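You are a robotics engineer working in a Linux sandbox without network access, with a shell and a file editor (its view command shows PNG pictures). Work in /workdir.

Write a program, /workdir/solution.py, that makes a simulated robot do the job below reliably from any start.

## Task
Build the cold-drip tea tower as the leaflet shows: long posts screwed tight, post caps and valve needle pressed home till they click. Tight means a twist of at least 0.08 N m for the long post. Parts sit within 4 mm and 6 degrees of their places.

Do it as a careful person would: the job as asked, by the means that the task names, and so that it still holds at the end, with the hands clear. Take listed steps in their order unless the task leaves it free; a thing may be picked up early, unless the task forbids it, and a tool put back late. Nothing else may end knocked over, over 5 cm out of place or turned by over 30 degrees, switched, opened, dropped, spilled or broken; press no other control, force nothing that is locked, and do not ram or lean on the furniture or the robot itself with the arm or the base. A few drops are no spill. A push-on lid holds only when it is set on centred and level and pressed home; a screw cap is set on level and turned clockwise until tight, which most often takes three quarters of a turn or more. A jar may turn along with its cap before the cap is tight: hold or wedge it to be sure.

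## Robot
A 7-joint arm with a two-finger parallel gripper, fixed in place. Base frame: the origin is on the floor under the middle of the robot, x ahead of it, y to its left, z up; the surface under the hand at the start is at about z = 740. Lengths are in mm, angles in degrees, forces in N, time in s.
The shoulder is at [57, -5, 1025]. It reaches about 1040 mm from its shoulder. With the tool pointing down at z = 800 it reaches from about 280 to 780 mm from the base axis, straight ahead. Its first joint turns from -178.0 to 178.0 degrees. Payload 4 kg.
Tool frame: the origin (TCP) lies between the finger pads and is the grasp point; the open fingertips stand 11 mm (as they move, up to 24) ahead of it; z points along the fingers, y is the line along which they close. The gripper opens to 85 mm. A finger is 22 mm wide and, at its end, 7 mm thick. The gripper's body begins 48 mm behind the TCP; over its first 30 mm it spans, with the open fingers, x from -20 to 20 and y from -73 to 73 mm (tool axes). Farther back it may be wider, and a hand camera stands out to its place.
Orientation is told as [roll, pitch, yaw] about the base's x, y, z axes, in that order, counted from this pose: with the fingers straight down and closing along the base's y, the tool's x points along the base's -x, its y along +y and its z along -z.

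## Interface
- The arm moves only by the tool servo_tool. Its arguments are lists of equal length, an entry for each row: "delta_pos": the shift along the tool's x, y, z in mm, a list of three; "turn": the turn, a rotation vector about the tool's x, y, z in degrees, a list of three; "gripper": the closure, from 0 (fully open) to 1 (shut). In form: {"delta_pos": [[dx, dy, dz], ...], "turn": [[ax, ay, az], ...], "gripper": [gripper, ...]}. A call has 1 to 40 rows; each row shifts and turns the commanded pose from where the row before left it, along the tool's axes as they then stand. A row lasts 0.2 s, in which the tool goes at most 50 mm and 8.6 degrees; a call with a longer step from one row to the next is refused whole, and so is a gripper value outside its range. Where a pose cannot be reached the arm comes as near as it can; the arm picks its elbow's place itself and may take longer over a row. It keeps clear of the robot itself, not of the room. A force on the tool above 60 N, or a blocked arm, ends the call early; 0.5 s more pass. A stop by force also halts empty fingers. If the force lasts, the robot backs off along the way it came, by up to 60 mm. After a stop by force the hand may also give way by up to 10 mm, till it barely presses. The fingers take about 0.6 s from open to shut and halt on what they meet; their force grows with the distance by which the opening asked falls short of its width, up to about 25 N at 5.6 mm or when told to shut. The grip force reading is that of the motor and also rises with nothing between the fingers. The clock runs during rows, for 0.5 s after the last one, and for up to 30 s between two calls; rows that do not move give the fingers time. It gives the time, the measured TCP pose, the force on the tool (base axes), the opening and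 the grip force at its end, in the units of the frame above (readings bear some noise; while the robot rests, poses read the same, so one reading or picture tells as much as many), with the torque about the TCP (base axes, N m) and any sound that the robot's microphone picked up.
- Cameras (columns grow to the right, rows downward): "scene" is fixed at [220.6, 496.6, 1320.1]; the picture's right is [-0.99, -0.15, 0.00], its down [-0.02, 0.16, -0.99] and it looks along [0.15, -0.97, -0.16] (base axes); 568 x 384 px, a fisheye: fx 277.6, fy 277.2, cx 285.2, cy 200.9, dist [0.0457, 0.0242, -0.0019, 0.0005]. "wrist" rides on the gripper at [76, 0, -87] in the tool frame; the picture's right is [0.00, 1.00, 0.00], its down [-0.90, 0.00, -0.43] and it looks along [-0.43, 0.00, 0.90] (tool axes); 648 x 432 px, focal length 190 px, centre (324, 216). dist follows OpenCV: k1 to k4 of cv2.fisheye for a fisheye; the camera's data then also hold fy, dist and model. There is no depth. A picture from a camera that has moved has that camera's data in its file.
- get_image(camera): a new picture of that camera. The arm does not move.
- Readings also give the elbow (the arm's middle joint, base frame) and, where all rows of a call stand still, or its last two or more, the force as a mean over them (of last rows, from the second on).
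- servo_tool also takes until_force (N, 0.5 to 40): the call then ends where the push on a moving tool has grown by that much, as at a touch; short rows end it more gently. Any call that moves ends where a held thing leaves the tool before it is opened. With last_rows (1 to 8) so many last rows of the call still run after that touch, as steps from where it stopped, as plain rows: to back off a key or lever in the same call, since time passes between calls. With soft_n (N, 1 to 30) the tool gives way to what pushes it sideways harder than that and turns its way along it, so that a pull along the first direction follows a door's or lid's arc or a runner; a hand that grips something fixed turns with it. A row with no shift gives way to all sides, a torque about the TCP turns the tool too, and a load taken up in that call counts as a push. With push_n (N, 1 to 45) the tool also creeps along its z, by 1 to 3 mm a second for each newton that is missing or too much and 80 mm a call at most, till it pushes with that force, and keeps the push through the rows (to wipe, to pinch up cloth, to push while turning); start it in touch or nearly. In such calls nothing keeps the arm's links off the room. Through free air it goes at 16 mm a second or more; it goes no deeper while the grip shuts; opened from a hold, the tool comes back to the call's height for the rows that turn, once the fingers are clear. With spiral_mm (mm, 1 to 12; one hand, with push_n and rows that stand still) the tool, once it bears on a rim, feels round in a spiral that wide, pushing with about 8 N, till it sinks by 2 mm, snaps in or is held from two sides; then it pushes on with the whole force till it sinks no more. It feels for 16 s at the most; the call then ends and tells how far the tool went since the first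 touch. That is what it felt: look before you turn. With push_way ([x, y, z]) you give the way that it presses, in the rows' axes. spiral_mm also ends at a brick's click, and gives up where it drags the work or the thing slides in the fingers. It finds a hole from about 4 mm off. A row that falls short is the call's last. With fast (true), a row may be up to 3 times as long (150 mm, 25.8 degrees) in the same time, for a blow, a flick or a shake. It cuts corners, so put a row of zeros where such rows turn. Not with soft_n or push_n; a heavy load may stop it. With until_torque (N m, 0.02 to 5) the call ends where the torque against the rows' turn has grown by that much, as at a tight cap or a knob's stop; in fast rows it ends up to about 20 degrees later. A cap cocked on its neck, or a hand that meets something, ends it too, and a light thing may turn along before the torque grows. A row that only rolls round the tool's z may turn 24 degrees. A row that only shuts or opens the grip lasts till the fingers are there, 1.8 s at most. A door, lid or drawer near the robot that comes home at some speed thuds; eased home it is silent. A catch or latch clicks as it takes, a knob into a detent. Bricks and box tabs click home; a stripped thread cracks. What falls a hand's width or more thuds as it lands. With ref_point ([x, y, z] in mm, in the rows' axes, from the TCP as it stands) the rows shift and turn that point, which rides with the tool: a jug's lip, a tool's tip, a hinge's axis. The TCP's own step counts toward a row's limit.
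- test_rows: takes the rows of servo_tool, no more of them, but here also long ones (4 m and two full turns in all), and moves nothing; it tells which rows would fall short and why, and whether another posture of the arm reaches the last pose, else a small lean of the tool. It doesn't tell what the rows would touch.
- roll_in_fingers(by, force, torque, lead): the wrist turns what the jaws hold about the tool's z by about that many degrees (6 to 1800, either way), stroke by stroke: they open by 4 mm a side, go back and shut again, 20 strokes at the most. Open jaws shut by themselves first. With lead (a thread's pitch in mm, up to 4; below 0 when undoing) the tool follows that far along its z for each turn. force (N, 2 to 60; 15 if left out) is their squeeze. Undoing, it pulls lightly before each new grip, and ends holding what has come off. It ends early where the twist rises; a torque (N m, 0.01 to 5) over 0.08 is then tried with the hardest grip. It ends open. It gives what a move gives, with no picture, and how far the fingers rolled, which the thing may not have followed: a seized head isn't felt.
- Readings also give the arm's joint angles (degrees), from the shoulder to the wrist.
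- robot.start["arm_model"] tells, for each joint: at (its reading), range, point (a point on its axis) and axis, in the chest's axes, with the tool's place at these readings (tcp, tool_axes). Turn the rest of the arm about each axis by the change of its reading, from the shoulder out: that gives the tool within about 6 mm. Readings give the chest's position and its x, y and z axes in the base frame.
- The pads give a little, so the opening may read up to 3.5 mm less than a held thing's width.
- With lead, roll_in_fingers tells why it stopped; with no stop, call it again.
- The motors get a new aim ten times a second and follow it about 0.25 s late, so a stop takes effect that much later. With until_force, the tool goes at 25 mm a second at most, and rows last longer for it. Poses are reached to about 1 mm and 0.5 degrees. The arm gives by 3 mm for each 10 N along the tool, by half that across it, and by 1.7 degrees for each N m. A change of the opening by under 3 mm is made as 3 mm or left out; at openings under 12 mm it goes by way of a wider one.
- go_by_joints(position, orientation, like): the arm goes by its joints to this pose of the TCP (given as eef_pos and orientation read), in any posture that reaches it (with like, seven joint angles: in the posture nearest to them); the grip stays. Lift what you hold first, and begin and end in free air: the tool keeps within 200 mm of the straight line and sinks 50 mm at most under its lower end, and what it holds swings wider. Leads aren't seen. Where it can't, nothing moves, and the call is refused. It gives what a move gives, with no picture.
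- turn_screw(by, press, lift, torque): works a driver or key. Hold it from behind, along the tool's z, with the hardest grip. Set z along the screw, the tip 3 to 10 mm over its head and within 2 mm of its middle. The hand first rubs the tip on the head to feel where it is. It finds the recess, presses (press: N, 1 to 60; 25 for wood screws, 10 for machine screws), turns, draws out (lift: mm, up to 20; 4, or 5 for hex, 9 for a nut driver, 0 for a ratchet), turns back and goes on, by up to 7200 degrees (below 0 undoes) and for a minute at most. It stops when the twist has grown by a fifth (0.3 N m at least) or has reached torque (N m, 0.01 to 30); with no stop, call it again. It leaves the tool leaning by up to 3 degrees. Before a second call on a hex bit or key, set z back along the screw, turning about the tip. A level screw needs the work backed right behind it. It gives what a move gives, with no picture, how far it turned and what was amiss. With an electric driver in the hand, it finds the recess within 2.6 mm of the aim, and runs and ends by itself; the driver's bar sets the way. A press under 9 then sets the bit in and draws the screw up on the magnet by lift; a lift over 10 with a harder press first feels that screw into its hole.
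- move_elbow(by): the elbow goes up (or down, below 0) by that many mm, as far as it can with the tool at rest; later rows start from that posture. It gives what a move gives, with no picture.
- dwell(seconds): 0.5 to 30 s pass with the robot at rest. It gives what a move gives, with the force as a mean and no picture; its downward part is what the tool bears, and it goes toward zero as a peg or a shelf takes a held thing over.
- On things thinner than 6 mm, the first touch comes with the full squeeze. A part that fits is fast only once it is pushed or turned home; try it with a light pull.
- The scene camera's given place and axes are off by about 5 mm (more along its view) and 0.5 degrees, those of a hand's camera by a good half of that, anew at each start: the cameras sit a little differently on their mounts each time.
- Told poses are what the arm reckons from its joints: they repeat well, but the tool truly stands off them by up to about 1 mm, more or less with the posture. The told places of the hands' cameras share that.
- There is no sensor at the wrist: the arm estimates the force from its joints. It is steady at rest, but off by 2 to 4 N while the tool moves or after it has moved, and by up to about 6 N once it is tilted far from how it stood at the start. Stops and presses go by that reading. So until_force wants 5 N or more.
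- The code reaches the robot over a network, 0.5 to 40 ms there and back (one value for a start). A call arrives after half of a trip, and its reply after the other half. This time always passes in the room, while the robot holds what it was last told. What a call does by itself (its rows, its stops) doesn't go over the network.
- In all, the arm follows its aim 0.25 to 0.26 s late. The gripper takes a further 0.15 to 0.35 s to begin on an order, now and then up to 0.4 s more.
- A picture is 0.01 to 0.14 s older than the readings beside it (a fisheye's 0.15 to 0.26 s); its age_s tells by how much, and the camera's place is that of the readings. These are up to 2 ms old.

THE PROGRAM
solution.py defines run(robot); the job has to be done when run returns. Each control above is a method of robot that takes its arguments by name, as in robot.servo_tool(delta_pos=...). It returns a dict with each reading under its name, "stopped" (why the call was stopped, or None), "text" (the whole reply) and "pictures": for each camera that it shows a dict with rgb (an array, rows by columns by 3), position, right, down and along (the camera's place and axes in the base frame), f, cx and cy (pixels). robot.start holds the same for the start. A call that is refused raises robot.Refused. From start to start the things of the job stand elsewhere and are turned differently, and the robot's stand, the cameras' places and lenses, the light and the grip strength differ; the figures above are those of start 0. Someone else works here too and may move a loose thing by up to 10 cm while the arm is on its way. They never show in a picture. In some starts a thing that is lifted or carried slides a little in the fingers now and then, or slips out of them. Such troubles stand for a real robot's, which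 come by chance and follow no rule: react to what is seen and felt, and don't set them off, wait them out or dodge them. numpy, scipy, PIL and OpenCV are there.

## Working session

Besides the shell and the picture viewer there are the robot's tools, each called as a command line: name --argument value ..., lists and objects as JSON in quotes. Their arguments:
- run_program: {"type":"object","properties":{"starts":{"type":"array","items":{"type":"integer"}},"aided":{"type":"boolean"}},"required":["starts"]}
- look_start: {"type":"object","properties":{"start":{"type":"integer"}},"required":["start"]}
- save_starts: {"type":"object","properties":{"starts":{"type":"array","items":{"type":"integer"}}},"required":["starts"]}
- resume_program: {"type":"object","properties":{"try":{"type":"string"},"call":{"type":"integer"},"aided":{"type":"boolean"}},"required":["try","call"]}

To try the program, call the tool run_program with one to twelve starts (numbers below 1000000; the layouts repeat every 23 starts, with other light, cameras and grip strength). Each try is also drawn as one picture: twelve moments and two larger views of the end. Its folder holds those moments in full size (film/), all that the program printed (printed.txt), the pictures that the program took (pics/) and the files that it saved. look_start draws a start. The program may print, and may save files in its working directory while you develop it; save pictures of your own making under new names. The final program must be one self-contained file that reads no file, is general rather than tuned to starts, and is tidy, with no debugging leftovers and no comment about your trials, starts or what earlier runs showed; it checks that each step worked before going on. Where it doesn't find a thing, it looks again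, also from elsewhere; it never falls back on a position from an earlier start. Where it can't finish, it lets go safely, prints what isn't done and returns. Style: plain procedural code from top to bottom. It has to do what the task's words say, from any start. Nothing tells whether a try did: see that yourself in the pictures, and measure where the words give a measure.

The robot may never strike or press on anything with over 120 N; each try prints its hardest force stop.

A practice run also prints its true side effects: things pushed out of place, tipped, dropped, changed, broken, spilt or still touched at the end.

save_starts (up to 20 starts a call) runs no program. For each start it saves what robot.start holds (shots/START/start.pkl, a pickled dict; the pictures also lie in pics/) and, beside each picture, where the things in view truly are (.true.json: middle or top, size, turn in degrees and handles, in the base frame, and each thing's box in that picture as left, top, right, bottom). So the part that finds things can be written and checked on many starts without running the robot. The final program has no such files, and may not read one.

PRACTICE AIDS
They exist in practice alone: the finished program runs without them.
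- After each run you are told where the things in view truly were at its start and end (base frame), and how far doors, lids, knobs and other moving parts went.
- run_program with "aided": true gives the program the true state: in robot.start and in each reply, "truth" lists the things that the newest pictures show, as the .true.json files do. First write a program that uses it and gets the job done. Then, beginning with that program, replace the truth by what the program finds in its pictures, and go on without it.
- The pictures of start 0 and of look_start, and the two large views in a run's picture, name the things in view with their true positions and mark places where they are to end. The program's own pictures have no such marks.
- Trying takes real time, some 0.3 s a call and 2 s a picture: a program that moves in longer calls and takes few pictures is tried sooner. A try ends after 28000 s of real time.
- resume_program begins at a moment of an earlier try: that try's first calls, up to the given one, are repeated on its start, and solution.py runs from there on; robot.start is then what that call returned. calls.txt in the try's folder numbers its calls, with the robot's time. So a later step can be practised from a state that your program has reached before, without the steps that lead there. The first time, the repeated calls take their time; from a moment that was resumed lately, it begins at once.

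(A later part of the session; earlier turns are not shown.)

```bash
cd /workdir && cat src/b_fit.py src/c_move.py
```

```text
# ---------------------------------------------------------------- outlines in pictures

def view_of(picture, tool, opening):
    """A picture with its gradients and its camera's pose."""
    axes = np.stack([picture['right'], picture['down'], picture['along']], 1)
    told = pose_of(picture['position'], Rotation.from_matrix(axes).as_matrix())
    image = cv2.GaussianBlur(picture['rgb'].astype(np.float32), (0, 0), 0.6)
    linear = cv2.GaussianBlur(picture['rgb'].astype(np.float32) ** 2 / 255, (0, 0), 0.6)
    light = cv2.GaussianBlur(linear, (0, 0), 8.0) + 15
    slope = [cv2.Scharr(linear, cv2.CV_32F, *axis) / 32 / light for axis in ((1, 0), (0, 1))]
    slope = [2.2 * s - 1.2 * s.mean(2, keepdims=True) for s in slope]  # hue tells more than shading does
    noise = max(float(np.median(np.linalg.norm(slope[0][:230], axis=2))), 0.014)
    view = SimpleNamespace(told=told, told_f=picture['f'], centre=np.array([picture['cx'], picture['cy']]) - 0.5,
                           image=image, slope=[s / noise for s in slope], tool=tool, opening=opening, masks={})
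    correct_camera(view)
    return view


def correct_camera(view):
    view.camera = view.told @ pose_of(state.mount[:3], turn_by(state.mount[3:6]))
    view.f = view.told_f * (1 + state.mount[6] / 100)


def in_camera(view, points):
    return (points - view.camera[:3, 3]) @ view.camera[:3, :3]


def project(view, points):
    local = in_camera(view, points)
    return view.centre + view.f * local[..., :2] / np.maximum(local[..., 2:], 1.0)


def sample(image, pixels, how=cv2.INTER_LINEAR):
    grid = pixels.reshape(-1, pixels.shape[-2], 2).astype(np.float32)
    return cv2.remap(image, grid, None, how).reshape(pixels.shape[:-1] + image.shape[2:])


def behind_shape(points, eye, shape, pose, margin):
    """Which points a shape, grown by the margin, hides from the eye."""
    inverse = np.linalg.inv(pose)
    start = carried(inverse, points)
    way = carried(inverse, eye) - start + 1e-9
    hidden = np.zeros(len(points), bool)
    for piece in shape:
        if not piece.r0:
            continue
        ends = (np.array([[piece.z0 - margin], [piece.z1 + margin]]) - start[:, 2]) / way[:, 2]
        first, last = np.clip(np.sort(ends, 0), 0, 1)
        side = start[:, :2] - piece.at
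        nearest = np.clip(-(side * way[:, :2]).sum(1) / (way[:, :2] ** 2).sum(1), first, last)
        radii = [np.linalg.norm(side + t[:, None] * way[:, :2], axis=1) for t in (nearest, first, last)]
        outside = np.interp(start[:, 2] + nearest * way[:, 2], [piece.z0, piece.z1], [piece.r0, piece.r1])
        hidden |= (last > first) & (radii[0] < outside + margin) & (np.maximum(*radii[1:]) > piece.bore - margin)
    return hidden


def gripper_boxes(opening):
    """Fingers, links and body as boxes (lowest corner, highest corner) in the tool's frame."""
    half, tip = opening / 2, finger_reach(opening)
    right = [((-11.5, half, tip - 38), (11.5, half + 8, tip + 0.5)),
             ((-9, half + 7, tip - 40), (9, half + 15, tip - 6)),
             ((-19, max(half - 6, 5), tip - 56), (19, half + 32, tip - 37)),
             ((-20, max(half / 2 - 4, 5), -60), (20, min(half + 50, 73), tip - 54)),
             ((-20, 20, -95), (20, 66 + half / 6, -48))]
    left = [((lo[0], -hi[1], lo[2]), (hi[0], -lo[1], hi[2])) for lo, hi in right]
    return np.array(right + left + [((-20, -40, -100), (20, 40, -47)), ((-38, -38, -145), (38, 38, -99))], float)


def behind_gripper(view, points):
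    inverse = np.linalg.inv(view.tool)
    start = carried(inverse, points)[:, None, None]
    way = carried(inverse, view.camera[:3, 3]) - start + 1e-9
    ends = (gripper_boxes(view.opening) - start) / way
    return (np.maximum(ends.min(2).max(2), 0) < np.minimum(ends.max(2).min(2), 1)).any(1)


def in_sight(view, points, covers=(), border=4):
    """Which points lie in the picture, hidden neither by the gripper nor by the covering (name, pose) pairs."""
    pixels = project(view, points)
    size = np.array(view.image.shape[1::-1])
    seen = (pixels > border).all(1) & (pixels < size - border).all(1) & (in_camera(view, points)[:, 2] > 20)
    seen &= ~behind_gripper(view, points)
    for name, pose in covers:
        seen &= ~behind_shape(points, view.camera[:3, 3], SHAPES[name], pose, 0.7)
    return seen


def outline(view, name, pose, covers=(), spacing=2.0):
    """The visible points of a part's rims and flanks, the outline's normals in the picture, and the points whose
    motion they show. For a slim piece these lie on its axis, since its width tells nothing sure of its distance."""
    shape = SHAPES[name]
    eye = carried(np.linalg.inv(pose), view.camera[:3, 3])
    gap = spacing * np.linalg.norm(eye - [0, 0, shape[-1].z1 / 2]) / view.f
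    middles, spokes, ways, rims = [], [], [], set()
    for piece in shape:
        for z, radius in ((piece.z0, piece.r0), (piece.z1, piece.r1), (piece.z0, piece.bore), (piece.z1, piece.bore)):
            if radius:
                rims.add((*piece.at, z, radius))
        if piece.r0 and piece.z1 - piece.z0 > 5:
            z = np.arange(piece.z0 + gap / 2, piece.z1, gap * (3 if piece.z1 - piece.z0 > 5 * piece.r0 else 1))
            flare = (piece.r1 - piece.r0) / (piece.z1 - piece.z0)
            side = eye[:2] - piece.at
            cosine = (piece.r0 + flare * (eye[2] - piece.z0)) / np.linalg.norm(side)
            if abs(cosine) < 0.98:
                for angle in np.arctan2(side[1], side[0]) + np.array([-1, 1]) * np.arccos(cosine):
                    out = np.array([np.cos(angle), np.sin(angle), 0])
                    middles.append(np.c_[np.tile(piece.at, (len(z), 1)), z])
                    spokes.append((piece.r0 + flare * (z[:, None] - piece.z0)) * out)
                    ways.append(np.tile(flare * out + UP, (len(z), 1)))
    for x, y, z, radius in sorted(rims):
        angle = np.linspace(0, 2 * np.pi, int(np.clip(2 * np.pi * radius / gap, 16, 160)), endpoint=False)
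        middles.append(np.tile([x, y, z], (len(angle), 1)))
        spokes.append(radius * np.c_[np.cos(angle), np.sin(angle), 0 * angle])
        ways.append(np.cross(UP, spokes[-1]))
    middles, spokes, ways = map(np.concatenate, (middles, spokes, ways))
    points = carried(pose, middles + spokes)
    movers = carried(pose, middles + spokes * (np.linalg.norm(spokes, axis=1, keepdims=True) > 10))
    seen = in_sight(view, points, covers)
    if name not in GLASSES:
        seen &= ~behind_shape(points, view.camera[:3, 3], shape, pose, -0.15)
    if name in RACKED and pose[2, 2] > 0.9 and pose[2, 3] < RACK_FLOOR + 8:
        seen &= points[:, 2] > RACK_TOP
    if name == 'cap':  # a dome has no edge but its silhouette
        seen &= ~behind_shape(2 * points - view.camera[:3, 3], view.camera[:3, 3], shape, pose, -0.4)
    along = unit(project(view, points + 0.1 * unit(ways) @ pose[:3, :3].T) - project(view, points))[seen]
    return points[seen], np.stack([along[:, 1], -along[:, 0]], 1), movers[seen]


def edge_strength(view, pixels, normals, how=cv2.INTER_LINEAR):
    """The change of colour across the normals, in units of the picture's noise."""
    across = sum(sample(view.slope[k], pixels, how) * normals[..., k:k + 1] for k in (0, 1))
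    return np.sqrt((across ** 2).sum(-1))


def nearest_edges(view, points, normals, window):
    """How far each outline point lies from the picture's edge along its normal, and that edge's weight."""
    offsets = np.arange(-window - 0.5, window + 0.51, 0.5)
    pixels = project(view, points)[:, None] + offsets[:, None] * normals[:, None]
    strength = edge_strength(view, pixels, normals[:, None], cv2.INTER_CUBIC)
    before, here, after = strength[:, :-2], strength[:, 1:-1], strength[:, 2:]
    merit = ((here >= before) & (here > after)) * np.sqrt(here) * np.exp(-0.5 * (offsets[1:-1] / window) ** 2)
    pick = np.arange(len(points)), merit.argmax(1)
    before, here, after = before[pick], here[pick], after[pick]
    distance = offsets[1:-1][pick[1]] + 0.25 * (after - before) / np.maximum(2 * here - before - after, 1e-6)
    weight = (merit[pick] > 0) * np.clip((here - 1.5) / 4.0, 0, 1)
    return np.where(weight > 0, distance, 0.0), weight


def pixel_rates(view, points, normals, frame):
    """Pixels along the normals for each mm of shift and each degree of turn in the frame."""
    local = in_camera(view, points)
    rate = np.c_[normals, -(normals * local[:, :2]).sum(1) / local[:, 2]] * (view.f / local[:, 2:])
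    rate = rate @ view.camera[:3, :3].T
    turning = np.radians(np.cross(points - frame[:3, 3], rate))
    return np.c_[rate @ frame[:3, :3], turning @ frame[:3, :3]]


def match_weights(distance, weight, window):
    """Weights that shut out edges far from the outline; neighbouring points count as partly one."""
    return 2.0 * weight / (1 + (distance / (0.3 * window + 0.05)) ** 2)


def fit_together(views, parts, spread, frame, covers=(), windows=(3, 2, 1.5, 1, 1), first=np.zeros(6)):
    """Moves the outlines of (name, pose) pairs as one body onto the pictures' edges, beginning at a first step.

    spread says how far the body may be off in the six ways of the frame (0: not at all).
    Gives the step in these six ways and the share of the outlines that lies on an edge.
    """
    stiffness = 1 / np.maximum(spread, 1e-3) ** 2
    gone, drawn_at, share = first, np.inf, 0.0
    for window in windows:
        if abs(gone - drawn_at).max() > 0.7:
            drawn_at, undo = gone, np.linalg.inv(nudged(np.eye(4), gone, frame))
            lines = [(view, *outline(view, name, nudged(pose, gone, frame), [cover for cover in covers if cover[1] is not pose]))
                     for view in views for name, pose in parts]
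            lines = [line for line in lines if len(line[1])]
        if sum(len(line[1]) for line in lines) < 12:
            return gone, 0.0
        since = nudged(undo, gone, frame)
        rate = np.concatenate([pixel_rates(view, carried(since, movers), normals, frame) for view, _, normals, movers in lines])
        distance, weight = np.hstack([nearest_edges(view, carried(since, points), normals, window) for view, points, normals, _ in lines])
        step = np.zeros(6)
        for _ in range(4):
            weighted = rate.T * match_weights(distance - rate @ step, weight, window)
            step = np.linalg.solve(weighted @ rate + np.diag(stiffness), weighted @ distance - stiffness * gone)
        gone = gone + step
        share = float(np.mean(np.minimum(2 * weight, 1) * (abs(distance - rate @ step) < 0.7)))
    return gone, share


def step_between(pose, other, frame):
    move = np.linalg.inv(frame) @ other @ np.linalg.inv(pose) @ frame
    return np.r_[move[:3, 3], turn_of(move[:3, :3])]


def fit(views, name, pose, spread, frame=None, covers=(), windows=(3, 2, 1.5, 1, 1), first=None):
    """Fits one part that is expected at the pose, beginning there or at a first pose. Gives its pose and share."""
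    frame = pose_of(pose[:3, 3]) if frame is None else frame
    first = step_between(pose, pose if first is None else first, frame)
    step, share = fit_together(views, [(name, pose)], np.array(spread, float), frame, covers, windows, first)
    return nudged(pose, step, frame), share


def outline_scores(views, name, pose, moves, covers=()):
    """How well the part's outline lies on edges after each of the moves (poses applied in the base frame)."""
    total, count = np.zeros(len(moves)), 0
    for view in views:
        points, normals, _ = outline(view, name, pose, covers, spacing=3.0)
        if len(points):
            moved = points @ moves[:, :3, :3].transpose(0, 2, 1) + moves[:, None, :3, 3]
            strength = edge_strength(view, project(view, moved), normals[None])
            total += (strength ** 2 / (strength ** 2 + 16)).sum(1)
            count += len(points)
    return total / max(count, 30)


def grid_steps(ranges):
    """All steps that combine the given values; ranges maps one of the six ways to its values."""
    steps = np.zeros((int(np.prod([len(values) for values in ranges.values()])), 6))
    for way, values in zip(ranges, np.meshgrid(*ranges.values())):
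        steps[:, way] = values.ravel()
    return steps


def moves_in(frame, steps):
    moves = np.tile(np.eye(4), (len(steps), 1, 1))
    moves[:, :3, :3], moves[:, :3, 3] = turn_by(steps[:, 3:]), steps[:, :3]
    return frame @ moves @ np.linalg.inv(frame)


def span(reach, step):
    return np.arange(-round(reach / step), round(reach / step) + 1) * step


def search(views, name, pose, ranges, frame=None, covers=()):
    """The pose on a grid round the given one whose outline lies best on edges, with its score."""
    moves = moves_in(pose_of(pose[:3, 3]) if frame is None else frame, grid_steps(ranges))
    scores = outline_scores(views, name, pose, moves, covers)
    return moves[scores.argmax()] @ pose, float(scores.max())


def calibrate(views, parts):
    """Finds the camera's true mount and focal length from standing parts seen from several sides."""
    names, poses = [name for name, _ in parts], [pose for _, pose in parts]
    spread = np.r_[3, 3, 3, 0.4, 0.4, 0.4, 0.7, np.full(3 * len(parts), 30)]
    for window in (4, 4, 3, 2, 1.5, 1, 1):
        rates, distances, weights = [], [], []
        for view in views:
            for k, name in enumerate(names):
                points, normals, _ = outline(view, name, poses[k])
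                if len(points):
                    rate = np.zeros((len(points), len(spread)))
                    rate[:, :6] = -pixel_rates(view, points, normals, view.camera)
                    rate[:, 6] = ((project(view, points) - view.centre) * normals).sum(1) / 100
                    rate[:, 7 + 3 * k:10 + 3 * k] = pixel_rates(view, points, normals, pose_of(poses[k][:3, 3]))[:, [0, 1, 5]]
                    distance, weight = nearest_edges(view, points, normals, window)
                    rates.append(rate)
                    distances.append(distance)
                    weights.append(weight)
        rate, distance, weight = map(np.concatenate, (rates, distances, weights))
        gone = np.r_[state.mount, np.zeros(3 * len(parts))]
        step = np.zeros(len(spread))
        for _ in range(4):
            weighted = rate.T * match_weights(distance - rate @ step, weight, window)
            step = np.linalg.solve(weighted @ rate + np.diag(spread ** -2), weighted @ distance - gone / spread ** 2)
        state.mount = state.mount + step[:7]
        for k, (x, y, yaw) in enumerate(step[7:].reshape(-1, 3)):
            poses[k] = nudged(poses[k], np.array([x, y, 0, 0, 0, yaw]), pose_of(poses[k][:3, 3]))
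        for view in views:
            correct_camera(view)
    return poses, float(np.median(abs(distance - rate @ step)[weight > 0.5]))


# ---------------------------------------------------------------- room for the arm

SHOULDER = np.array([60.0, 0.0, 1024.8])
UPPER_ARM, FOREARM, HAND = 420.8, 314.3, 309.5
DOWN = np.diag([1.0, -1.0, -1.0])
OVER_LOOSE_PARTS = TABLE + 112
CORNERS = np.array([(x, y, z) for x in (-1, 1) for y in (-1, 1) for z in (-1, 1)])
MOUNT = pose_of([76.35, 0, -86.0], np.array([[0, 1, 0], [-0.9026, 0, -0.4305], [-0.4305, 0, 0.9026]]).T)


class Trouble(Exception):
    """A step did not go as planned."""


def bearing(point):
    return np.degrees(np.arctan2(point[1], point[0] - SHOULDER[0]))


def facing(point, turn=0.0, tilt=0.0):
    """The tool's axes over a point: turn 0 has the camera on the far side, tilt leans the fingers toward it."""
    return turn_by([0, 0, bearing(point) + turn]) @ DOWN @ turn_by([0, tilt, 0])


def arm_terms(tool):
    """A tool pose as bearing, radius, height, turn of the wrist and lean; these blend into smooth paths."""
    point = tool[:3, 3]
    rotation = turn_by([0, 0, -bearing(point)]) @ tool[:3, :3] @ DOWN
    lean = unit(np.cross(UP, rotation[:, 2])) * np.degrees(np.arccos(np.clip(rotation[2, 2], -1, 1)))
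    turn = yaw_of(turn_by(-lean) @ rotation)
    return np.r_[bearing(point), np.linalg.norm((point - SHOULDER)[:2]), point[2], turn, lean[:2]]


def tools_from(terms):
    terms = np.atleast_2d(terms)
    about = turn_by(terms[:, :1] * UP)
    tools = np.tile(np.eye(4), (len(terms), 1, 1))
    tools[:, :3, :3] = about @ turn_by(np.c_[terms[:, 4:], 0 * terms[:, 0]]) @ turn_by(terms[:, 3:4] * UP) @ DOWN
    tools[:, :3, 3] = about[:, :, 0] * terms[:, 1:2] + [SHOULDER[0], 0, 0] + terms[:, 2:3] * UP
    return tools


def arm_for(tools):
    """Elbow and wrist for each tool pose, and how much reach is to spare there."""
    wrist = tools[:, :3, 3] - HAND * tools[:, :3, 2]
    far = np.linalg.norm(wrist - SHOULDER, axis=1, keepdims=True)
    line = (wrist - SHOULDER) / far
    along = (UPPER_ARM ** 2 - FOREARM ** 2 + far ** 2) / (2 * far)
    elbow = SHOULDER + along * line + np.sqrt(np.maximum(UPPER_ARM ** 2 - along ** 2, 0)) * unit(UP - line * line[:, 2:])
    bend = np.degrees(np.arccos(np.clip((unit(wrist - elbow) * tools[:, :3, 2]).sum(1), -1, 1)))
    return elbow, wrist, np.min([far[:, 0] - 255, 724 - far[:, 0], 3 * (112 - bend), 3 * (bend - 8)], axis=0)


def box_points(low, high, gap):
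    grid = np.stack(np.meshgrid(*[np.linspace(a, b, int((b - a) / gap) + 2) for a, b in zip(low, high)]), -1).reshape(-1, 3)
    return grid[(np.isclose(grid, low) | np.isclose(grid, high)).any(1)]


@cache
def shape_points(name, gap=8.0):
    points = []
    for piece in SHAPES[name]:
        for z in np.linspace(piece.z0, piece.z1, int((piece.z1 - piece.z0) / gap) + 2 if piece.r0 else 0):
            radius = np.interp(z, [piece.z0, piece.z1], [piece.r0, piece.r1])
            angle = np.linspace(0, 2 * np.pi, int(2 * np.pi * radius / gap) + 6, endpoint=False)
            points.append(np.c_[piece.at + radius * np.c_[np.cos(angle), np.sin(angle)], z + 0 * angle])
    return np.concatenate(points)


@cache
def hand_points(opening, gap=9.0):
    """Points all over the hand and its camera, in the tool's frame."""
    boxes = list(gripper_boxes(opening)) + [((57, -17, -120), (102, 17, -79)), ((30, -9, -128), (70, 9, -97)),
                                            ((-61, -19, -122), (-28, 19, -79)), ((30, -47, -172), (85, 47, -140))]
    return np.concatenate([box_points(low, high, gap if high[2] > -85 else 1.6 * gap) for low, high in boxes])


def distance_to(thing, points):
    local = (points - thing.pose[:3, 3]) @ thing.pose[:3, :3]
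    if thing.name not in SHAPES:
        beyond = abs(local) - thing.half_size
        return np.linalg.norm(np.maximum(beyond, 0), axis=-1) + np.minimum(beyond.max(-1), 0)
    x, y, z = np.moveaxis(local, -1, 0)
    nearest = np.full(z.shape, np.inf)
    for piece in SHAPES[thing.name]:
        if piece.r0:
            radius = np.hypot(x - piece.at[0], y - piece.at[1])
            side = radius - np.interp(z, [piece.z0, piece.z1], [piece.r0, piece.r1])
            side = np.maximum(side, piece.bore - radius) if piece.bore else side
            height = np.maximum(piece.z0 - z, z - piece.z1)
            nearest = np.minimum(nearest, np.hypot(np.maximum(side, 0), np.maximum(height, 0)) + np.minimum(np.maximum(side, height), 0))
    return nearest


def bounds_of(thing):
    points = carried(thing.pose, shape_points(thing.name) if thing.name in SHAPES else CORNERS * thing.half_size)
    return points.min(0), points.max(0)


def room(tools, points, obstacles, enough=30.0):
    """The free room round the arm, and round the points that ride on the tool, at each of the tool's poses."""
    elbow, wrist, _ = arm_for(tools)
    ends = np.stack([np.tile(SHOULDER, (len(tools), 1)), elbow, wrist, tools[:, :3, 3] - 170 * tools[:, :3, 2]], 1)
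    along = np.linspace(0, 1, 12)[:, None]
    clouds = [((1 - along) * ends[:, k, None] + along * ends[:, k + 1, None], thickness) for k, thickness in enumerate((65, 60, 47))]
    clouds.append((points @ tools[:, :3, :3].transpose(0, 2, 1) + tools[:, None, :3, 3], 0))
    bounds = np.array([bounds_of(thing) for thing in obstacles]).reshape(-1, 2, 3)
    free = np.full(len(tools), enough)
    for cloud, thickness in clouds:
        axes = np.ascontiguousarray(cloud.reshape(-1, 3).T)
        lows, highs = bounds[:, 0] - enough - thickness, bounds[:, 1] + enough + thickness
        for k in np.flatnonzero(((lows < axes.max(1)) & (highs > axes.min(1))).all(1)):
            near = np.flatnonzero(((axes > lows[k, :, None]) & (axes < highs[k, :, None])).all(0))
            np.minimum.at(free, near // cloud.shape[1], distance_to(obstacles[k], axes[:, near].T) - thickness)
    return free


def obstacles_but(*spared):
    return [thing for thing in state.things + state.fixtures
            if thing is not state.held and not any(thing is other for other in spared)]


def blend(first, last, step=25.0):
    """Tool poses on the way between two sets of arm terms, about a step apart."""
    change = abs(last - first)
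    length = max(np.linalg.norm([np.radians(change[0]) * max(first[1], last[1]), *change[1:3]]),
                 5.6 * (abs(last[0] + last[3] - first[0] - first[3]) + np.linalg.norm(change[4:])))
    return tools_from(np.linspace(first, last, int(length / step) + 2)[1:])


def raised(terms, height):
    """The terms at another height, drawn in or pushed out as far as the reach asks."""
    options = np.tile(terms, (61, 1))
    options[:, 1] += np.r_[0, np.outer(np.arange(5, 155, 5), [-1, 1]).ravel()]
    options[:, 2] = height
    return options[np.argmax(arm_for(tools_from(options))[2] > 0)]


def plan_route(start, goal):
    """Up, across and down, no higher than it takes to keep the hand and its load well clear."""
    points = hand_points(state.opening, 14.0)
    if state.held:
        points = np.r_[points, carried(state.in_hand, shape_points(state.held.name, 12.0))]
    obstacles = obstacles_but()
    ends = room(tools_from([start, goal]), points, obstacles)

    def clear(first, last, wanted):
        tools = blend(first, last)
        return arm_for(tools)[2].min() > -8 and room(tools, points, obstacles).min() >= wanted

    for wanted in (25, 12, 4):
        stops = []
        for terms, free in zip((start, goal), ends):
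            stops.append([terms] if free >= wanted else [])
            last = terms
            for height in np.arange(terms[2] + 30, 1280, 30):
                higher = raised(terms, height)
                if not clear(last, higher, min(wanted, free - 1.5)):
                    break
                last = higher
                stops[-1].append(higher)
        stops = [[terms for terms in side if carried(tools_from(terms)[0], points)[:, 2].min() > OVER_LOOSE_PARTS - 4] for side in stops]
        pairs = [(a, b) for a in stops[0] for b in stops[1] if abs(a[2] - b[2]) <= 15 or a is stops[0][0] or b is stops[1][0]]
        for first, last in sorted(pairs, key=lambda pair: pair[0][2] + pair[1][2]):
            if clear(first, last, wanted):
                return [start, first, last, goal]
    raise Trouble('there is no clear way for the arm')


# ---------------------------------------------------------------- moving

def take(reply):
    state.reply = reply
    rotation = Rotation.from_euler('xyz', reply['orientation'], degrees=True).as_matrix() @ np.diag([-1.0, 1.0, -1.0])
    state.tool = pose_of(reply['eef_pos'], rotation)
    state.opening = reply['gripper_width']
    state.clicks += any('heard' in line and 'snap' in line for line in reply['text'].splitlines())
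    heard(reply)  # dev
    return reply


def follow(tools, settle=0, **guard):
    """Takes the tool through the poses, one row each. Tells whether it got to the end without a stop."""
    tools = np.array([state.tool, *tools] + [tools[-1]] * settle)
    steps = np.linalg.inv(tools[:-1]) @ tools[1:]
    for first in range(0, len(steps), 40):
        rows = steps[first:first + 40]
        reply = take(state.robot.servo_tool(delta_pos=rows[:, :3, 3].tolist(), turn=turn_of(rows[:, :3, :3]).tolist(),
                                            gripper=[state.closure] * len(rows), **guard))
        if reply['stopped']:
            return False
    return True


def line_to(goal, step):
    shift, turn = goal[:3, 3] - state.tool[:3, 3], turn_of(goal[:3, :3] @ state.tool[:3, :3].T)
    count = int(max(np.linalg.norm(shift) / step, np.linalg.norm(turn) / min(8, step))) + 1
    return [pose_of(state.tool[:3, 3] + part * shift, turn_by(part * turn) @ state.tool[:3, :3])
            for part in np.linspace(0, 1, count + 1)[1:]]


def go_through(tools):
    if not follow(tools, settle=1):
        raise Trouble('the arm was stopped: ' + state.reply['stopped'])
    if np.linalg.norm((state.tool - tools[-1])[:3, 3]) > 20:
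        raise Trouble('the arm fell short of its goal')


def move(goal, step=20.0):
    go_through(line_to(goal, step))


def move_by(shift, step=20.0):
    move(shifted(state.tool, shift), step)


def feel_by(shift, force=6.0, step=1.5):
    """Moves slowly till the tool meets something. Tells whether it did."""
    return not follow(line_to(shifted(state.tool, shift), step), until_force=force)


def travel(goal):
    start = arm_terms(state.tool)
    last_joint = state.reply['joint angles'][6]
    start[3] = last_joint + wrapped(start[3] - last_joint)
    stops = plan_route(start, arm_terms(goal))
    tools = [tool for first, last in zip(stops, stops[1:]) if first is not last
             for tool in blend(first, last, 30.0 if state.held else 44.0)]
    go_through(tools)


def set_opening(opening):
    state.closure = float(np.clip(1 - opening / 85, 0, 1))
    follow([state.tool])


def look():
    """A picture from the wrist; the camera's place also tells the tool's more finely than the readings do."""
    view = view_of(state.robot.get_image(camera='wrist')['pictures']['wrist'], None, state.opening)
    view.tool = state.tool = view.told @ np.linalg.inv(MOUNT)
    return view


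def box(name, pose, half_size):
    return SimpleNamespace(name=name, pose=pose, half_size=np.array(half_size, float))


def begin(robot):
    state.robot, state.mount, state.closure = robot, np.zeros(7), 0.0
    state.things, state.held, state.clicks = [], None, 0
    state.fixtures = [box('table', pose_of([600, 0, TABLE - 50]), [2000, 2000, 50])]
    take(robot.start)
```

```bash
cd /workdir && cat src/d_find.py src/e_look.py
```

```text
# ---------------------------------------------------------------- finding things

KIT = {'base': 1, 'ring': 2, 'long post': 3, 'short post': 3, 'needle': 1, 'carafe': 1, 'leaf glass': 1,
       'water glass': 1, 'funnel': 1, 'spreader': 1, 'lid': 1, 'filter': 1, 'ice grid': 1, 'cap': 3}
MATERIAL = {'base': 'wood', 'ring': 'wood', 'lid': 'wood', 'long post': 'brass', 'short post': 'brass',
            'needle': 'copper', 'carafe': 'glass', 'leaf glass': 'glass', 'water glass': 'glass',
            'funnel': 'grey', 'filter': 'grey', 'ice grid': 'grey', 'spreader': 'green', 'cap': 'black'}
CELL = 3.0


def hues(image):
    """Red and blue against green, and brightness, all as logarithms."""
    logs = np.log(cv2.GaussianBlur(image, (0, 0), 0.7) + 4)
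    return np.stack([logs[..., 0] - logs[..., 1], logs[..., 2] - logs[..., 1], logs.mean(-1)], -1)


def plane(xs, ys, z):
    return np.stack([*np.meshgrid(xs, ys, indexing='ij'), np.full((len(xs), len(ys)), z)], -1)


def table_hue(view):
    points = plane(np.arange(350, 850, 8), np.arange(-450, 450, 8), TABLE).reshape(-1, 3)
    found = sample(hues(view.image), project(view, points[in_sight(view, points)])[None])[0]
    alike = np.linalg.norm((found[::20, None] - found[None]) * [1, 1, 0.1], axis=2) < 0.03
    return np.median(found[alike[alike.sum(1).argmax()]], 0)


def material_in(view, material):
    """For each pixel, how much it looks like the material, from 0 to 1."""
    if material not in view.masks:
        red, blue, light = np.moveaxis(hues(view.image) - state.table_hue, 2, 0)

        def over(value, width=0.03):
            return np.clip(0.5 + value / width, 0, 1)

        view.masks.update(
            table=over(0.04 - np.hypot(red, 0.8 * blue), 0.015) * over(light + 0.8, 0.2),
            wood=over(red - 0.06) * over(blue + 1.1 * red + 0.06) * over(-0.1 - light, 0.2),
            pale=over(red - 0.05) * over(-blue - 0.1) * over(blue + 0.6) * over(light + 0.7, 0.2) * over(-blue - red),
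            brass=over(-blue - 0.55, 0.2) * over(red - 0.03) * over(-0.42 * blue - red + 0.05, 0.1),
            copper=over(red - 0.36, 0.1) * over(red + 0.5 * blue, 0.1),
            glass=over(-red - 0.035, 0.02) * over(red + 0.22) * over(blue + 0.01) * over(0.2 - blue) * over(light + 0.85, 0.2),
            grey=over(blue - 0.06) * over(0.01 - red) * over(light + 1.1, 0.2),
            green=over(-red - 0.22, 0.1) * over(0.05 - blue),
            black=over(-0.6 - light, 0.3) * over(0.1 - red) * over(blue + 0.08))
    return view.masks[material]


def open_pixels(view):
    """The pixels that the gripper does not cover."""
    if 'open' not in view.masks:
        height, width = view.image.shape[:2]
        rays = (plane(np.arange(0, height, 4), np.arange(0, width, 4), 0)[..., 1::-1] + 1.5 - view.centre) / view.f
        far = carried(view.camera, 400 * np.dstack([rays, np.ones(rays.shape[:2])]))
        free = ~behind_gripper(view, far.reshape(-1, 3)).reshape(rays.shape[:2])
        free = cv2.erode(free.astype(np.float32), np.ones((3, 3)), borderValue=1)
        view.masks['open'] = cv2.resize(free, (width, height), interpolation=cv2.INTER_NEAREST)
    return view.masks['open']


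def shown(view, points):
    return sample(open_pixels(view), project(view, points)) * (in_camera(view, points)[..., 2] > 20)


def material_at(views, material, points):
    """The share of the views that show the material at each point; near views count more."""
    total = weights = np.zeros(points.shape[:-1])
    for view in views:
        weight = shown(view, points) / (1 + (np.linalg.norm(points[..., :2] - view.camera[:2, 3], axis=-1) / 330) ** 4)
        total, weights = total + weight * sample(material_in(view, material), project(view, points)), weights + weight
    return total / (weights + 0.05)


def bare_table(views, points):
    """Where the table shows on a grid of points; specks and prints of its colour do not count."""
    bare = cv2.morphologyEx((material_at(views, 'table', points) > 0.25).astype(np.uint8), cv2.MORPH_OPEN, np.ones((3, 3)))
    _, labels, sizes, _ = cv2.connectedComponentsWithStats(bare, connectivity=4)
    return (bare > 0) & (sizes[labels, cv2.CC_STAT_AREA] > 0.15 * bare.sum())


def table_edges(views):
    """The part of the table that the views show: nearest x, farthest x, rightmost y."""
    xs, ys = np.arange(100, 1250, 6.0), np.arange(-1000, 600, 6.0)
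    bare = cv2.morphologyEx(bare_table(views, plane(xs, ys, TABLE)).astype(np.uint8), cv2.MORPH_OPEN, np.ones((5, 5)))
    rows, columns = xs[bare.sum(1) > 15], ys[bare.sum(0) > 15]
    if not len(rows) or not len(columns):
        raise Trouble('the table is not in sight')
    return rows[0], rows[-1], columns[0]


def disc(radius):
    offsets = span(radius + CELL, CELL)
    return np.clip((radius - np.hypot(*np.meshgrid(offsets, offsets))) / CELL + 0.5, 0, 1).astype(np.float32)


def mean_over(image, kernel):
    return cv2.filter2D(image.astype(np.float32), -1, kernel / kernel.sum(), borderType=cv2.BORDER_CONSTANT)


def peaks(scores, xs, ys, apart, count, least):
    found, scores = [], scores.copy()
    while len(found) < count and scores.max() > least:
        row, column = np.unravel_index(scores.argmax(), scores.shape)
        found.append((xs[row], ys[column]))
        scores[np.hypot(xs[:, None] - xs[row], ys - ys[column]) < apart] = 0
    return found


def height_of(name):
    return max(piece.z1 for piece in SHAPES[name])


def radius_of(name):
    return max(piece.r0 for piece in SHAPES[name])


def middle_of(name, pose):
    return carried(pose, [0, 0, height_of(name) / 2])


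def sections(name):
    """A few heights at which a standing part shows well, with its radius there."""
    heights = {'base': [15], 'ring': [9], 'filter': [2], 'ice grid': [2], 'cap': [9], 'long post': [50, 90, 125],
               'short post': [35, 60], 'needle': [45, 75, 105]}.get(name, [22, 45, 65] if name in GLASSES else [12])
    return [(z, next(piece.r0 for piece in SHAPES[name] if piece.z0 <= z <= piece.z1)) for z in heights]


def lying(name, x, y, yaw):
    """A part on its side with its middle over x, y and its top toward the yaw."""
    lean = {'leaf glass': 83.7}.get(name, 90.0)
    pose = standing(0, 0, 0, yaw) @ pose_of(rotation=turn_by([0, lean, 0]))
    lowest = carried(pose, shape_points(name, 2.0))[:, 2].min()
    return shifted(pose, [*(np.array([x, y]) - middle_of(name, pose)[:2]), TABLE - lowest])


def nearest_views(views, point, count):
    useful = [view for view in views if in_sight(view, point[None], border=12)[0]]
    return sorted(useful, key=lambda view: np.linalg.norm(view.camera[:3, 3] - point))[:count]


def body_points(name):
    """Points that show the part's material from any side."""
    points = []
    for z, radius in sections(name):
        angle = np.linspace(0, 2 * np.pi, 12, endpoint=False)
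        points.append(np.c_[0.68 * radius * np.cos(angle), 0.68 * radius * np.sin(angle), z + 0 * angle])
    return np.concatenate(points)


def silhouette(view, name, pose):
    mask = np.zeros(view.image.shape[:2], np.uint8)
    angle = np.linspace(0, 2 * np.pi, 24, endpoint=False)
    circle = np.c_[np.cos(angle), np.sin(angle)]
    for piece in SHAPES[name]:
        rims = carried(pose, np.r_[np.c_[piece.at + piece.r0 * circle, piece.z0 + 0 * angle],
                                   np.c_[piece.at + piece.r1 * circle, piece.z1 + 0 * angle]])
        if in_camera(view, rims)[:, 2].min() > 10:
            cv2.fillConvexPoly(mask, cv2.convexHull(np.round(16 * project(view, rims)).astype(np.int32)), 1, shift=4)
    return mask


def colour_match(views, name, pose, covers=()):
    """How much of the part's silhouette shows its material, and how much of a band round it does."""
    sums = np.zeros((2, 2))
    for view in views:
        free = open_pixels(view) > 0
        for cover in covers:
            if behind_shape(carried(pose, body_points(name)), view.camera[:3, 3], SHAPES[cover[0]], cover[1], 0).any():
                free &= silhouette(view, *cover) == 0
        body = silhouette(view, name, pose)
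        core, near, far = (cv2.erode(body, np.ones((3, 3))), *(cv2.dilate(body, np.ones((k, k))) for k in (3, 9)))
        for row, region in enumerate((core > 0, far > near)):
            values = material_in(view, MATERIAL[name])[region & free]
            sums[row] += values.sum(), len(values)
    return sums[:, 0] / (sums[:, 1] + 10)


def likeness(views, name, pose, share, covers=()):
    """How like the part the pictures look at the pose, from 0 to 1; share tells of its outline."""
    inside, outside = colour_match(views, name, pose, covers)
    return min(1.0, share * (1.5 if name in GLASSES else 1)) * min(1.0, inside / (0.9 if name in GLASSES else 0.6)) * (1 - 0.8 * outside)


def turned_to_marks(views, name, pose, covers=()):
    """Turns the base or a ring about its axis till its three studs or holes lie on those in the pictures."""
    tries = [pose @ standing(0, 0, 0, yaw) for yaw in range(-60, 60, 12)]
    return max((search(views, name + ' marks', pose, {5: span(6, 0.5)}, pose, covers) for pose in tries), key=lambda pair: pair[1])[0]


def settle(views, name, pose, reach, covers=()):
    """Fits a part that rests about at the pose. Gives the pose and how like the part it looks, from 0 to 1."""
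    frame = pose_of(middle_of(name, pose))
    pose, _ = search(views, name, pose, {0: span(reach, 1.5), 1: span(reach, 1.5)}, frame, covers)
    on_side = lean_of(pose) > 45
    pose, share = fit(views, name, pose, np.array([3, 3, 0, 0, 0, 3 if on_side else 0]), frame, covers, (2, 1.5, 1))
    if name in ('base', 'ring'):
        pose = turned_to_marks(views, name, pose, covers)
        pose, share = fit(views, name, pose, np.array([2, 2, 0, 0, 0, 2]), covers=covers, windows=(1.5, 1))
    return pose, likeness(views, name, pose, share, covers)


def candidates(views, name, xs, ys, free, layers):
    """Poses in which the part may stand or lie, with how like the part each looks."""
    def layer(z):
        if (MATERIAL[name], z) not in layers:
            layers[MATERIAL[name], z] = material_at(views, MATERIAL[name], plane(xs, ys, z))
        return layers[MATERIAL[name], z]

    foot = RACK_FLOOR if name in RACKED else TABLE
    scores = np.mean([1.6 * mean_over(layer(foot + z), disc(radius)) - mean_over(layer(foot + z), disc(1.25 * radius + 6))
                      for z, radius in sections(name)], 0)
    if name in RACKED:
        scores *= mean_over(material_at(views, 'pale', plane(xs, ys, RACK_TOP)), disc(24)) > 0.25
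    count = {'brass': 10, 'grey': 5, 'glass': 5, 'black': 8}.get(MATERIAL[name], KIT[name] + 2)
    found = []
    for x, y in peaks(scores * free, xs, ys, max(0.9 * radius_of(name), 15), count, 0.2):
        pose = standing(x, y, foot)
        found.append(settle(nearest_views(views, middle_of(name, pose), 4), name, pose, 9))
    if name in ('leaf glass', 'water glass'):
        for x, y in peaks(mean_over(layer(TABLE + 28), disc(30)) * free, xs, ys, 28, 7, 0.55):
            near = nearest_views(views, np.array([x, y, TABLE + 28]), 4)
            tries = [search(near, name, lying(name, x, y, yaw), {0: span(15, 3), 1: span(15, 3)}) for yaw in range(0, 360, 12)]
            tries.sort(key=lambda pair: -pair[1] * colour_match(near, name, pair[0])[0] ** 2)
            for pose, _ in tries[:3]:
                pose, _ = search(near, name, pose, {0: span(3, 1.5), 1: span(3, 1.5), 5: span(8, 2)}, pose_of(middle_of(name, pose)))
                found.append(settle(near, name, pose, 0))
    return [SimpleNamespace(name=name, pose=pose, likeness=alike, built=False) for pose, alike in found]


def overlap(one, other):
    return min(distance_to(a, carried(b.pose, np.r_[body_points(b.name), [[0, 0, height_of(b.name) / 2]]])).min()
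               for a, b in ((one, other), (other, one))) < 1


def find_parts(views, wanted, area, known=(), least=0.47):
    """The best-looking set of parts in the area (x from, x to, y from, y to); wanted gives the count for each name."""
    xs, ys = np.arange(*area[:2], CELL), np.arange(*area[2:], CELL)
    points = plane(xs, ys, TABLE + 30)
    free = np.min([np.minimum(distance_to(thing, points), distance_to(thing, points + [0, 0, 130]) + 8)
                   for thing in state.fixtures if thing.name in ('wall', 'leaflet')], 0) > 8
    layers, chosen = {}, []
    options = [option for name in wanted for option in candidates(views, name, xs, ys, free, layers)]
    state.options = options  # dev
    for option in sorted(options, key=lambda option: -option.likeness):
        if (option.likeness > least and sum(part.name == option.name for part in chosen) < wanted[option.name]
                and not any(overlap(option, part) for part in [*chosen, *known])):
            chosen.append(option)
    return chosen


def find_leaflets(views, near, far, right):
    """The leaflets' stands, as slabs that lean back from where the bare table ends."""
    xs, ys = np.arange(near + 300, far, CELL), np.arange(right, 900, CELL)
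    points = plane(xs, ys, TABLE + 4)
    taken = ~bare_table(views, points)
    for thing in state.things:
        taken &= distance_to(thing, points) > 12
    taken = cv2.morphologyEx(taken.astype(np.uint8), cv2.MORPH_OPEN, np.ones((33, 33)), borderValue=0)
    slabs = []
    for first in range(0, len(ys), 15):
        rows = np.flatnonzero(taken[:, first:first + 15].any(1))
        if len(rows):
            pose = pose_of([xs[rows[0]], ys[first] + 21, TABLE], turn_by([0, 30, 0])) @ pose_of([60, 0, 155])
            slabs.append(box('leaflet', pose, [60, 23, 160]))
    return slabs


def find_other_things(views, area):
    """Whatever else covers the table, as boxes: the pale wooden rack and holder are low, the rest may be higher."""
    xs, ys = np.arange(*area[:2], CELL), np.arange(*area[2:], CELL)
    points = plane(xs, ys, TABLE + 10)
    pale = material_at(views, 'pale', points) > 0.4
    taken = ~bare_table(views, points) & (np.max([shown(view, points) for view in views], 0) > 0.5)
    for thing in state.things + state.fixtures[1:]:
        if thing.name not in RACKED:
            taken &= np.min([distance_to(thing, points + [0, 0, z]) for z in (0, 45, 200)], 0) > np.where(pale, 0, 14)
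    count, labels = cv2.connectedComponents(cv2.morphologyEx(taken.astype(np.uint8), cv2.MORPH_OPEN, disc(13).round().astype(np.uint8)))
    boxes = []
    for label in range(1, count):
        middle, size, yaw = cv2.minAreaRect(points[labels == label][:, :2].astype(np.float32))
        if max(size) > 80:
            height = 30 if pale[labels == label].mean() > 0.5 else 80
            boxes.append(box('other', standing(*middle, TABLE + height / 2, yaw), [size[0] / 2, size[1] / 2, height / 2]))
    return boxes


# ---------------------------------------------------------------- looking round

def look_over(point, turn=0.0, tilt=0.0):
    """Takes a picture with the tool at the point, or as near to it as the arm has room."""
    wish = arm_terms(pose_of(point, facing(point, turn, tilt)))
    changes = np.array([(side, out, up, 0, 0, lean) for side in (0, 8, -8, 16) for out in (0, -50, 50, -100, 100, -180)
                        for up in (0, 50, 100, 160, 230) for lean in (0, -15, -30)])
    changes = changes[np.argsort(np.linalg.norm(changes * [9, 1, 0.7, 0, 0, 3], axis=1))]
    tools, points = tools_from(wish + changes), hand_points(state.opening, 14.0)
    for tool in tools[arm_for(tools)[2] > 0]:
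        if room(tool[None], points, obstacles_but())[0] >= 26 and carried(tool, points)[:, 2].min() > OVER_LOOSE_PARTS - 2:
            travel(tool)
            return look()
    raise Trouble('there is no room to look from')


def look_down(x, y, tilt=0.0, z=960.0):
    return look_over([x, y, z], -bearing([x, y]), tilt)


def sweep():
    """Pictures of the whole table, in three rows."""
    right = state.area[2] + 185
    rows = ((390, 0, np.linspace(right, 280, 4)), (490, 14, np.linspace(500, right + 40, 5)), (650, 22, np.linspace(right + 20, 260, 4)))
    return [look_down(x, y, tilt) for x, tilt, ys in rows for y in ys]


def mark_edges(views):
    """Takes the table's far and right edges for walls, since the room's walls may stand right behind them."""
    near, far, right = table_edges(views)
    state.area = (near, far, right, 700)
    state.fixtures[1:] = [box('wall', pose_of([600, right - 505, 1000]), [2000, 500, 1000]),
                          box('wall', pose_of([far + 505, 0, 1000]), [500, 2000, 1000])]


def area_round(point, reach):
    near, far, right, left = state.area
    return max(near, point[0] - reach), min(far, point[0] + reach), max(right, point[1] - reach), min(left, point[1] + reach)


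def look_round(point, turns=(-70, 0, 70)):
    return [look_over([point[0], point[1], 900], turn, 10) for turn in turns]


def missing():
    counts = {name: count - sum(thing.name == name for thing in state.things) for name, count in KIT.items()}
    return {name: count for name, count in counts.items() if count > 0}


def find_missing(views, area):
    """Looks for the parts that have no known place; what looks doubtful gets a closer look."""
    state.things += find_parts(views, missing(), area, state.things)
    doubtful = find_parts(views, {name: count + 1 for name, count in missing().items()}, area, state.things, least=0.15)
    for guess in doubtful:
        if guess.name in missing():
            middle = middle_of(guess.name, guess.pose)
            state.things += find_parts(look_round(middle), missing(), area_round(middle, 110), state.things)


def find_everywhere():
    """Goes over the table, and once more from other places, till no part is missing."""
    near, far, right, _ = state.area
    if missing():
        find_missing(sweep(), state.area)
    for x in (near + 150, near + 400):
        for y in np.linspace(right + 150, 450, 4):
            if missing():
                find_missing(look_round([x, y]), area_round([x, y], 230))
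    if missing():
        raise Trouble('not found: ' + ', '.join(missing()))


def survey():
    """Finds the table's edges, the camera's true mount, all parts and whatever else is in the way."""
    views = [look_down(390, -200, 14), look_down(560, -200, 22)]
    state.table_hue = table_hue(views[0])
    mark_edges(views)
    views += sweep()
    mark_edges(views)
    wooden = find_parts(views, {'base': 1, 'ring': 2}, state.area, least=0.15)
    if not wooden:
        raise Trouble('not found: base, ring')
    calibrate(views, [(part.name, part.pose) for part in wooden])
    state.things = find_parts(views, {'base': 1, 'ring': 2}, state.area)
    state.fixtures += find_leaflets(views, *state.area[:3])
    state.things += find_parts(views, missing(), state.area, state.things)
    state.fixtures += find_other_things(views, state.area)
    if missing():
        find_missing(views, state.area)
        find_everywhere()
    base = next(thing for thing in state.things if thing.name == 'base')
    close = [look_over(base.pose[:3, 3] + [0, 0, 124], turn) for turn in (-135, -45, 45, 135)]
    note('mount', state.mount)
    (base.pose,), miss = calibrate(close + nearest_views(views, base.pose[:3, 3], 4), [('base', base.pose)])
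    note('mount', state.mount, miss, 'area', state.area, 'base', P6(base.pose))
    base.built = True
    for thing in state.things:
        if not thing.built:
            thing.pose, _ = settle(nearest_views(views, middle_of(thing.name, thing.pose), 4), thing.name, thing.pose, 6)


def covers_near(point, reach=260.0):
    """The parts round a point that one cannot see through."""
    covers = [(thing.name, thing.pose) for thing in state.things if thing is not state.held
              and thing.name not in GLASSES and np.linalg.norm((thing.pose[:3, 3] - point)[:2]) < reach]
    return covers + ([(state.held.name, state.tool @ state.in_hand)] if state.held else [])


def covers_of(thing):
    return [cover for cover in covers_near(thing.pose[:3, 3], 200) if cover[1] is not thing.pose]


def find_again(lost, point):
    """Looks for things that are no longer where they were: first round the point, then everywhere."""
    state.things = [thing for thing in state.things if not any(thing is other for other in lost)]
    find_missing(look_round(point), area_round(point, 240))
    find_everywhere()
    note('found again', [(thing.name, AX(thing.pose), round(thing.likeness, 2)) for thing in state.things[-len(lost):]])


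def gone_from(view, point):
    """The loose parts round a point that the picture should show and does not."""
    gone = []
    for thing in state.things:
        if not thing.built and thing is not state.held and np.linalg.norm((thing.pose[:3, 3] - point)[:2]) < 200:
            covers = covers_of(thing)
            if in_sight(view, carried(thing.pose, body_points(thing.name)), covers, 15).mean() > 0.8:
                alike = settle([view], thing.name, thing.pose, 3, covers)[1]
                if alike < 0.45: note('  faint', thing.name, alike)  # dev
                if alike < 0.25:
                    gone.append(thing)
    return gone
```

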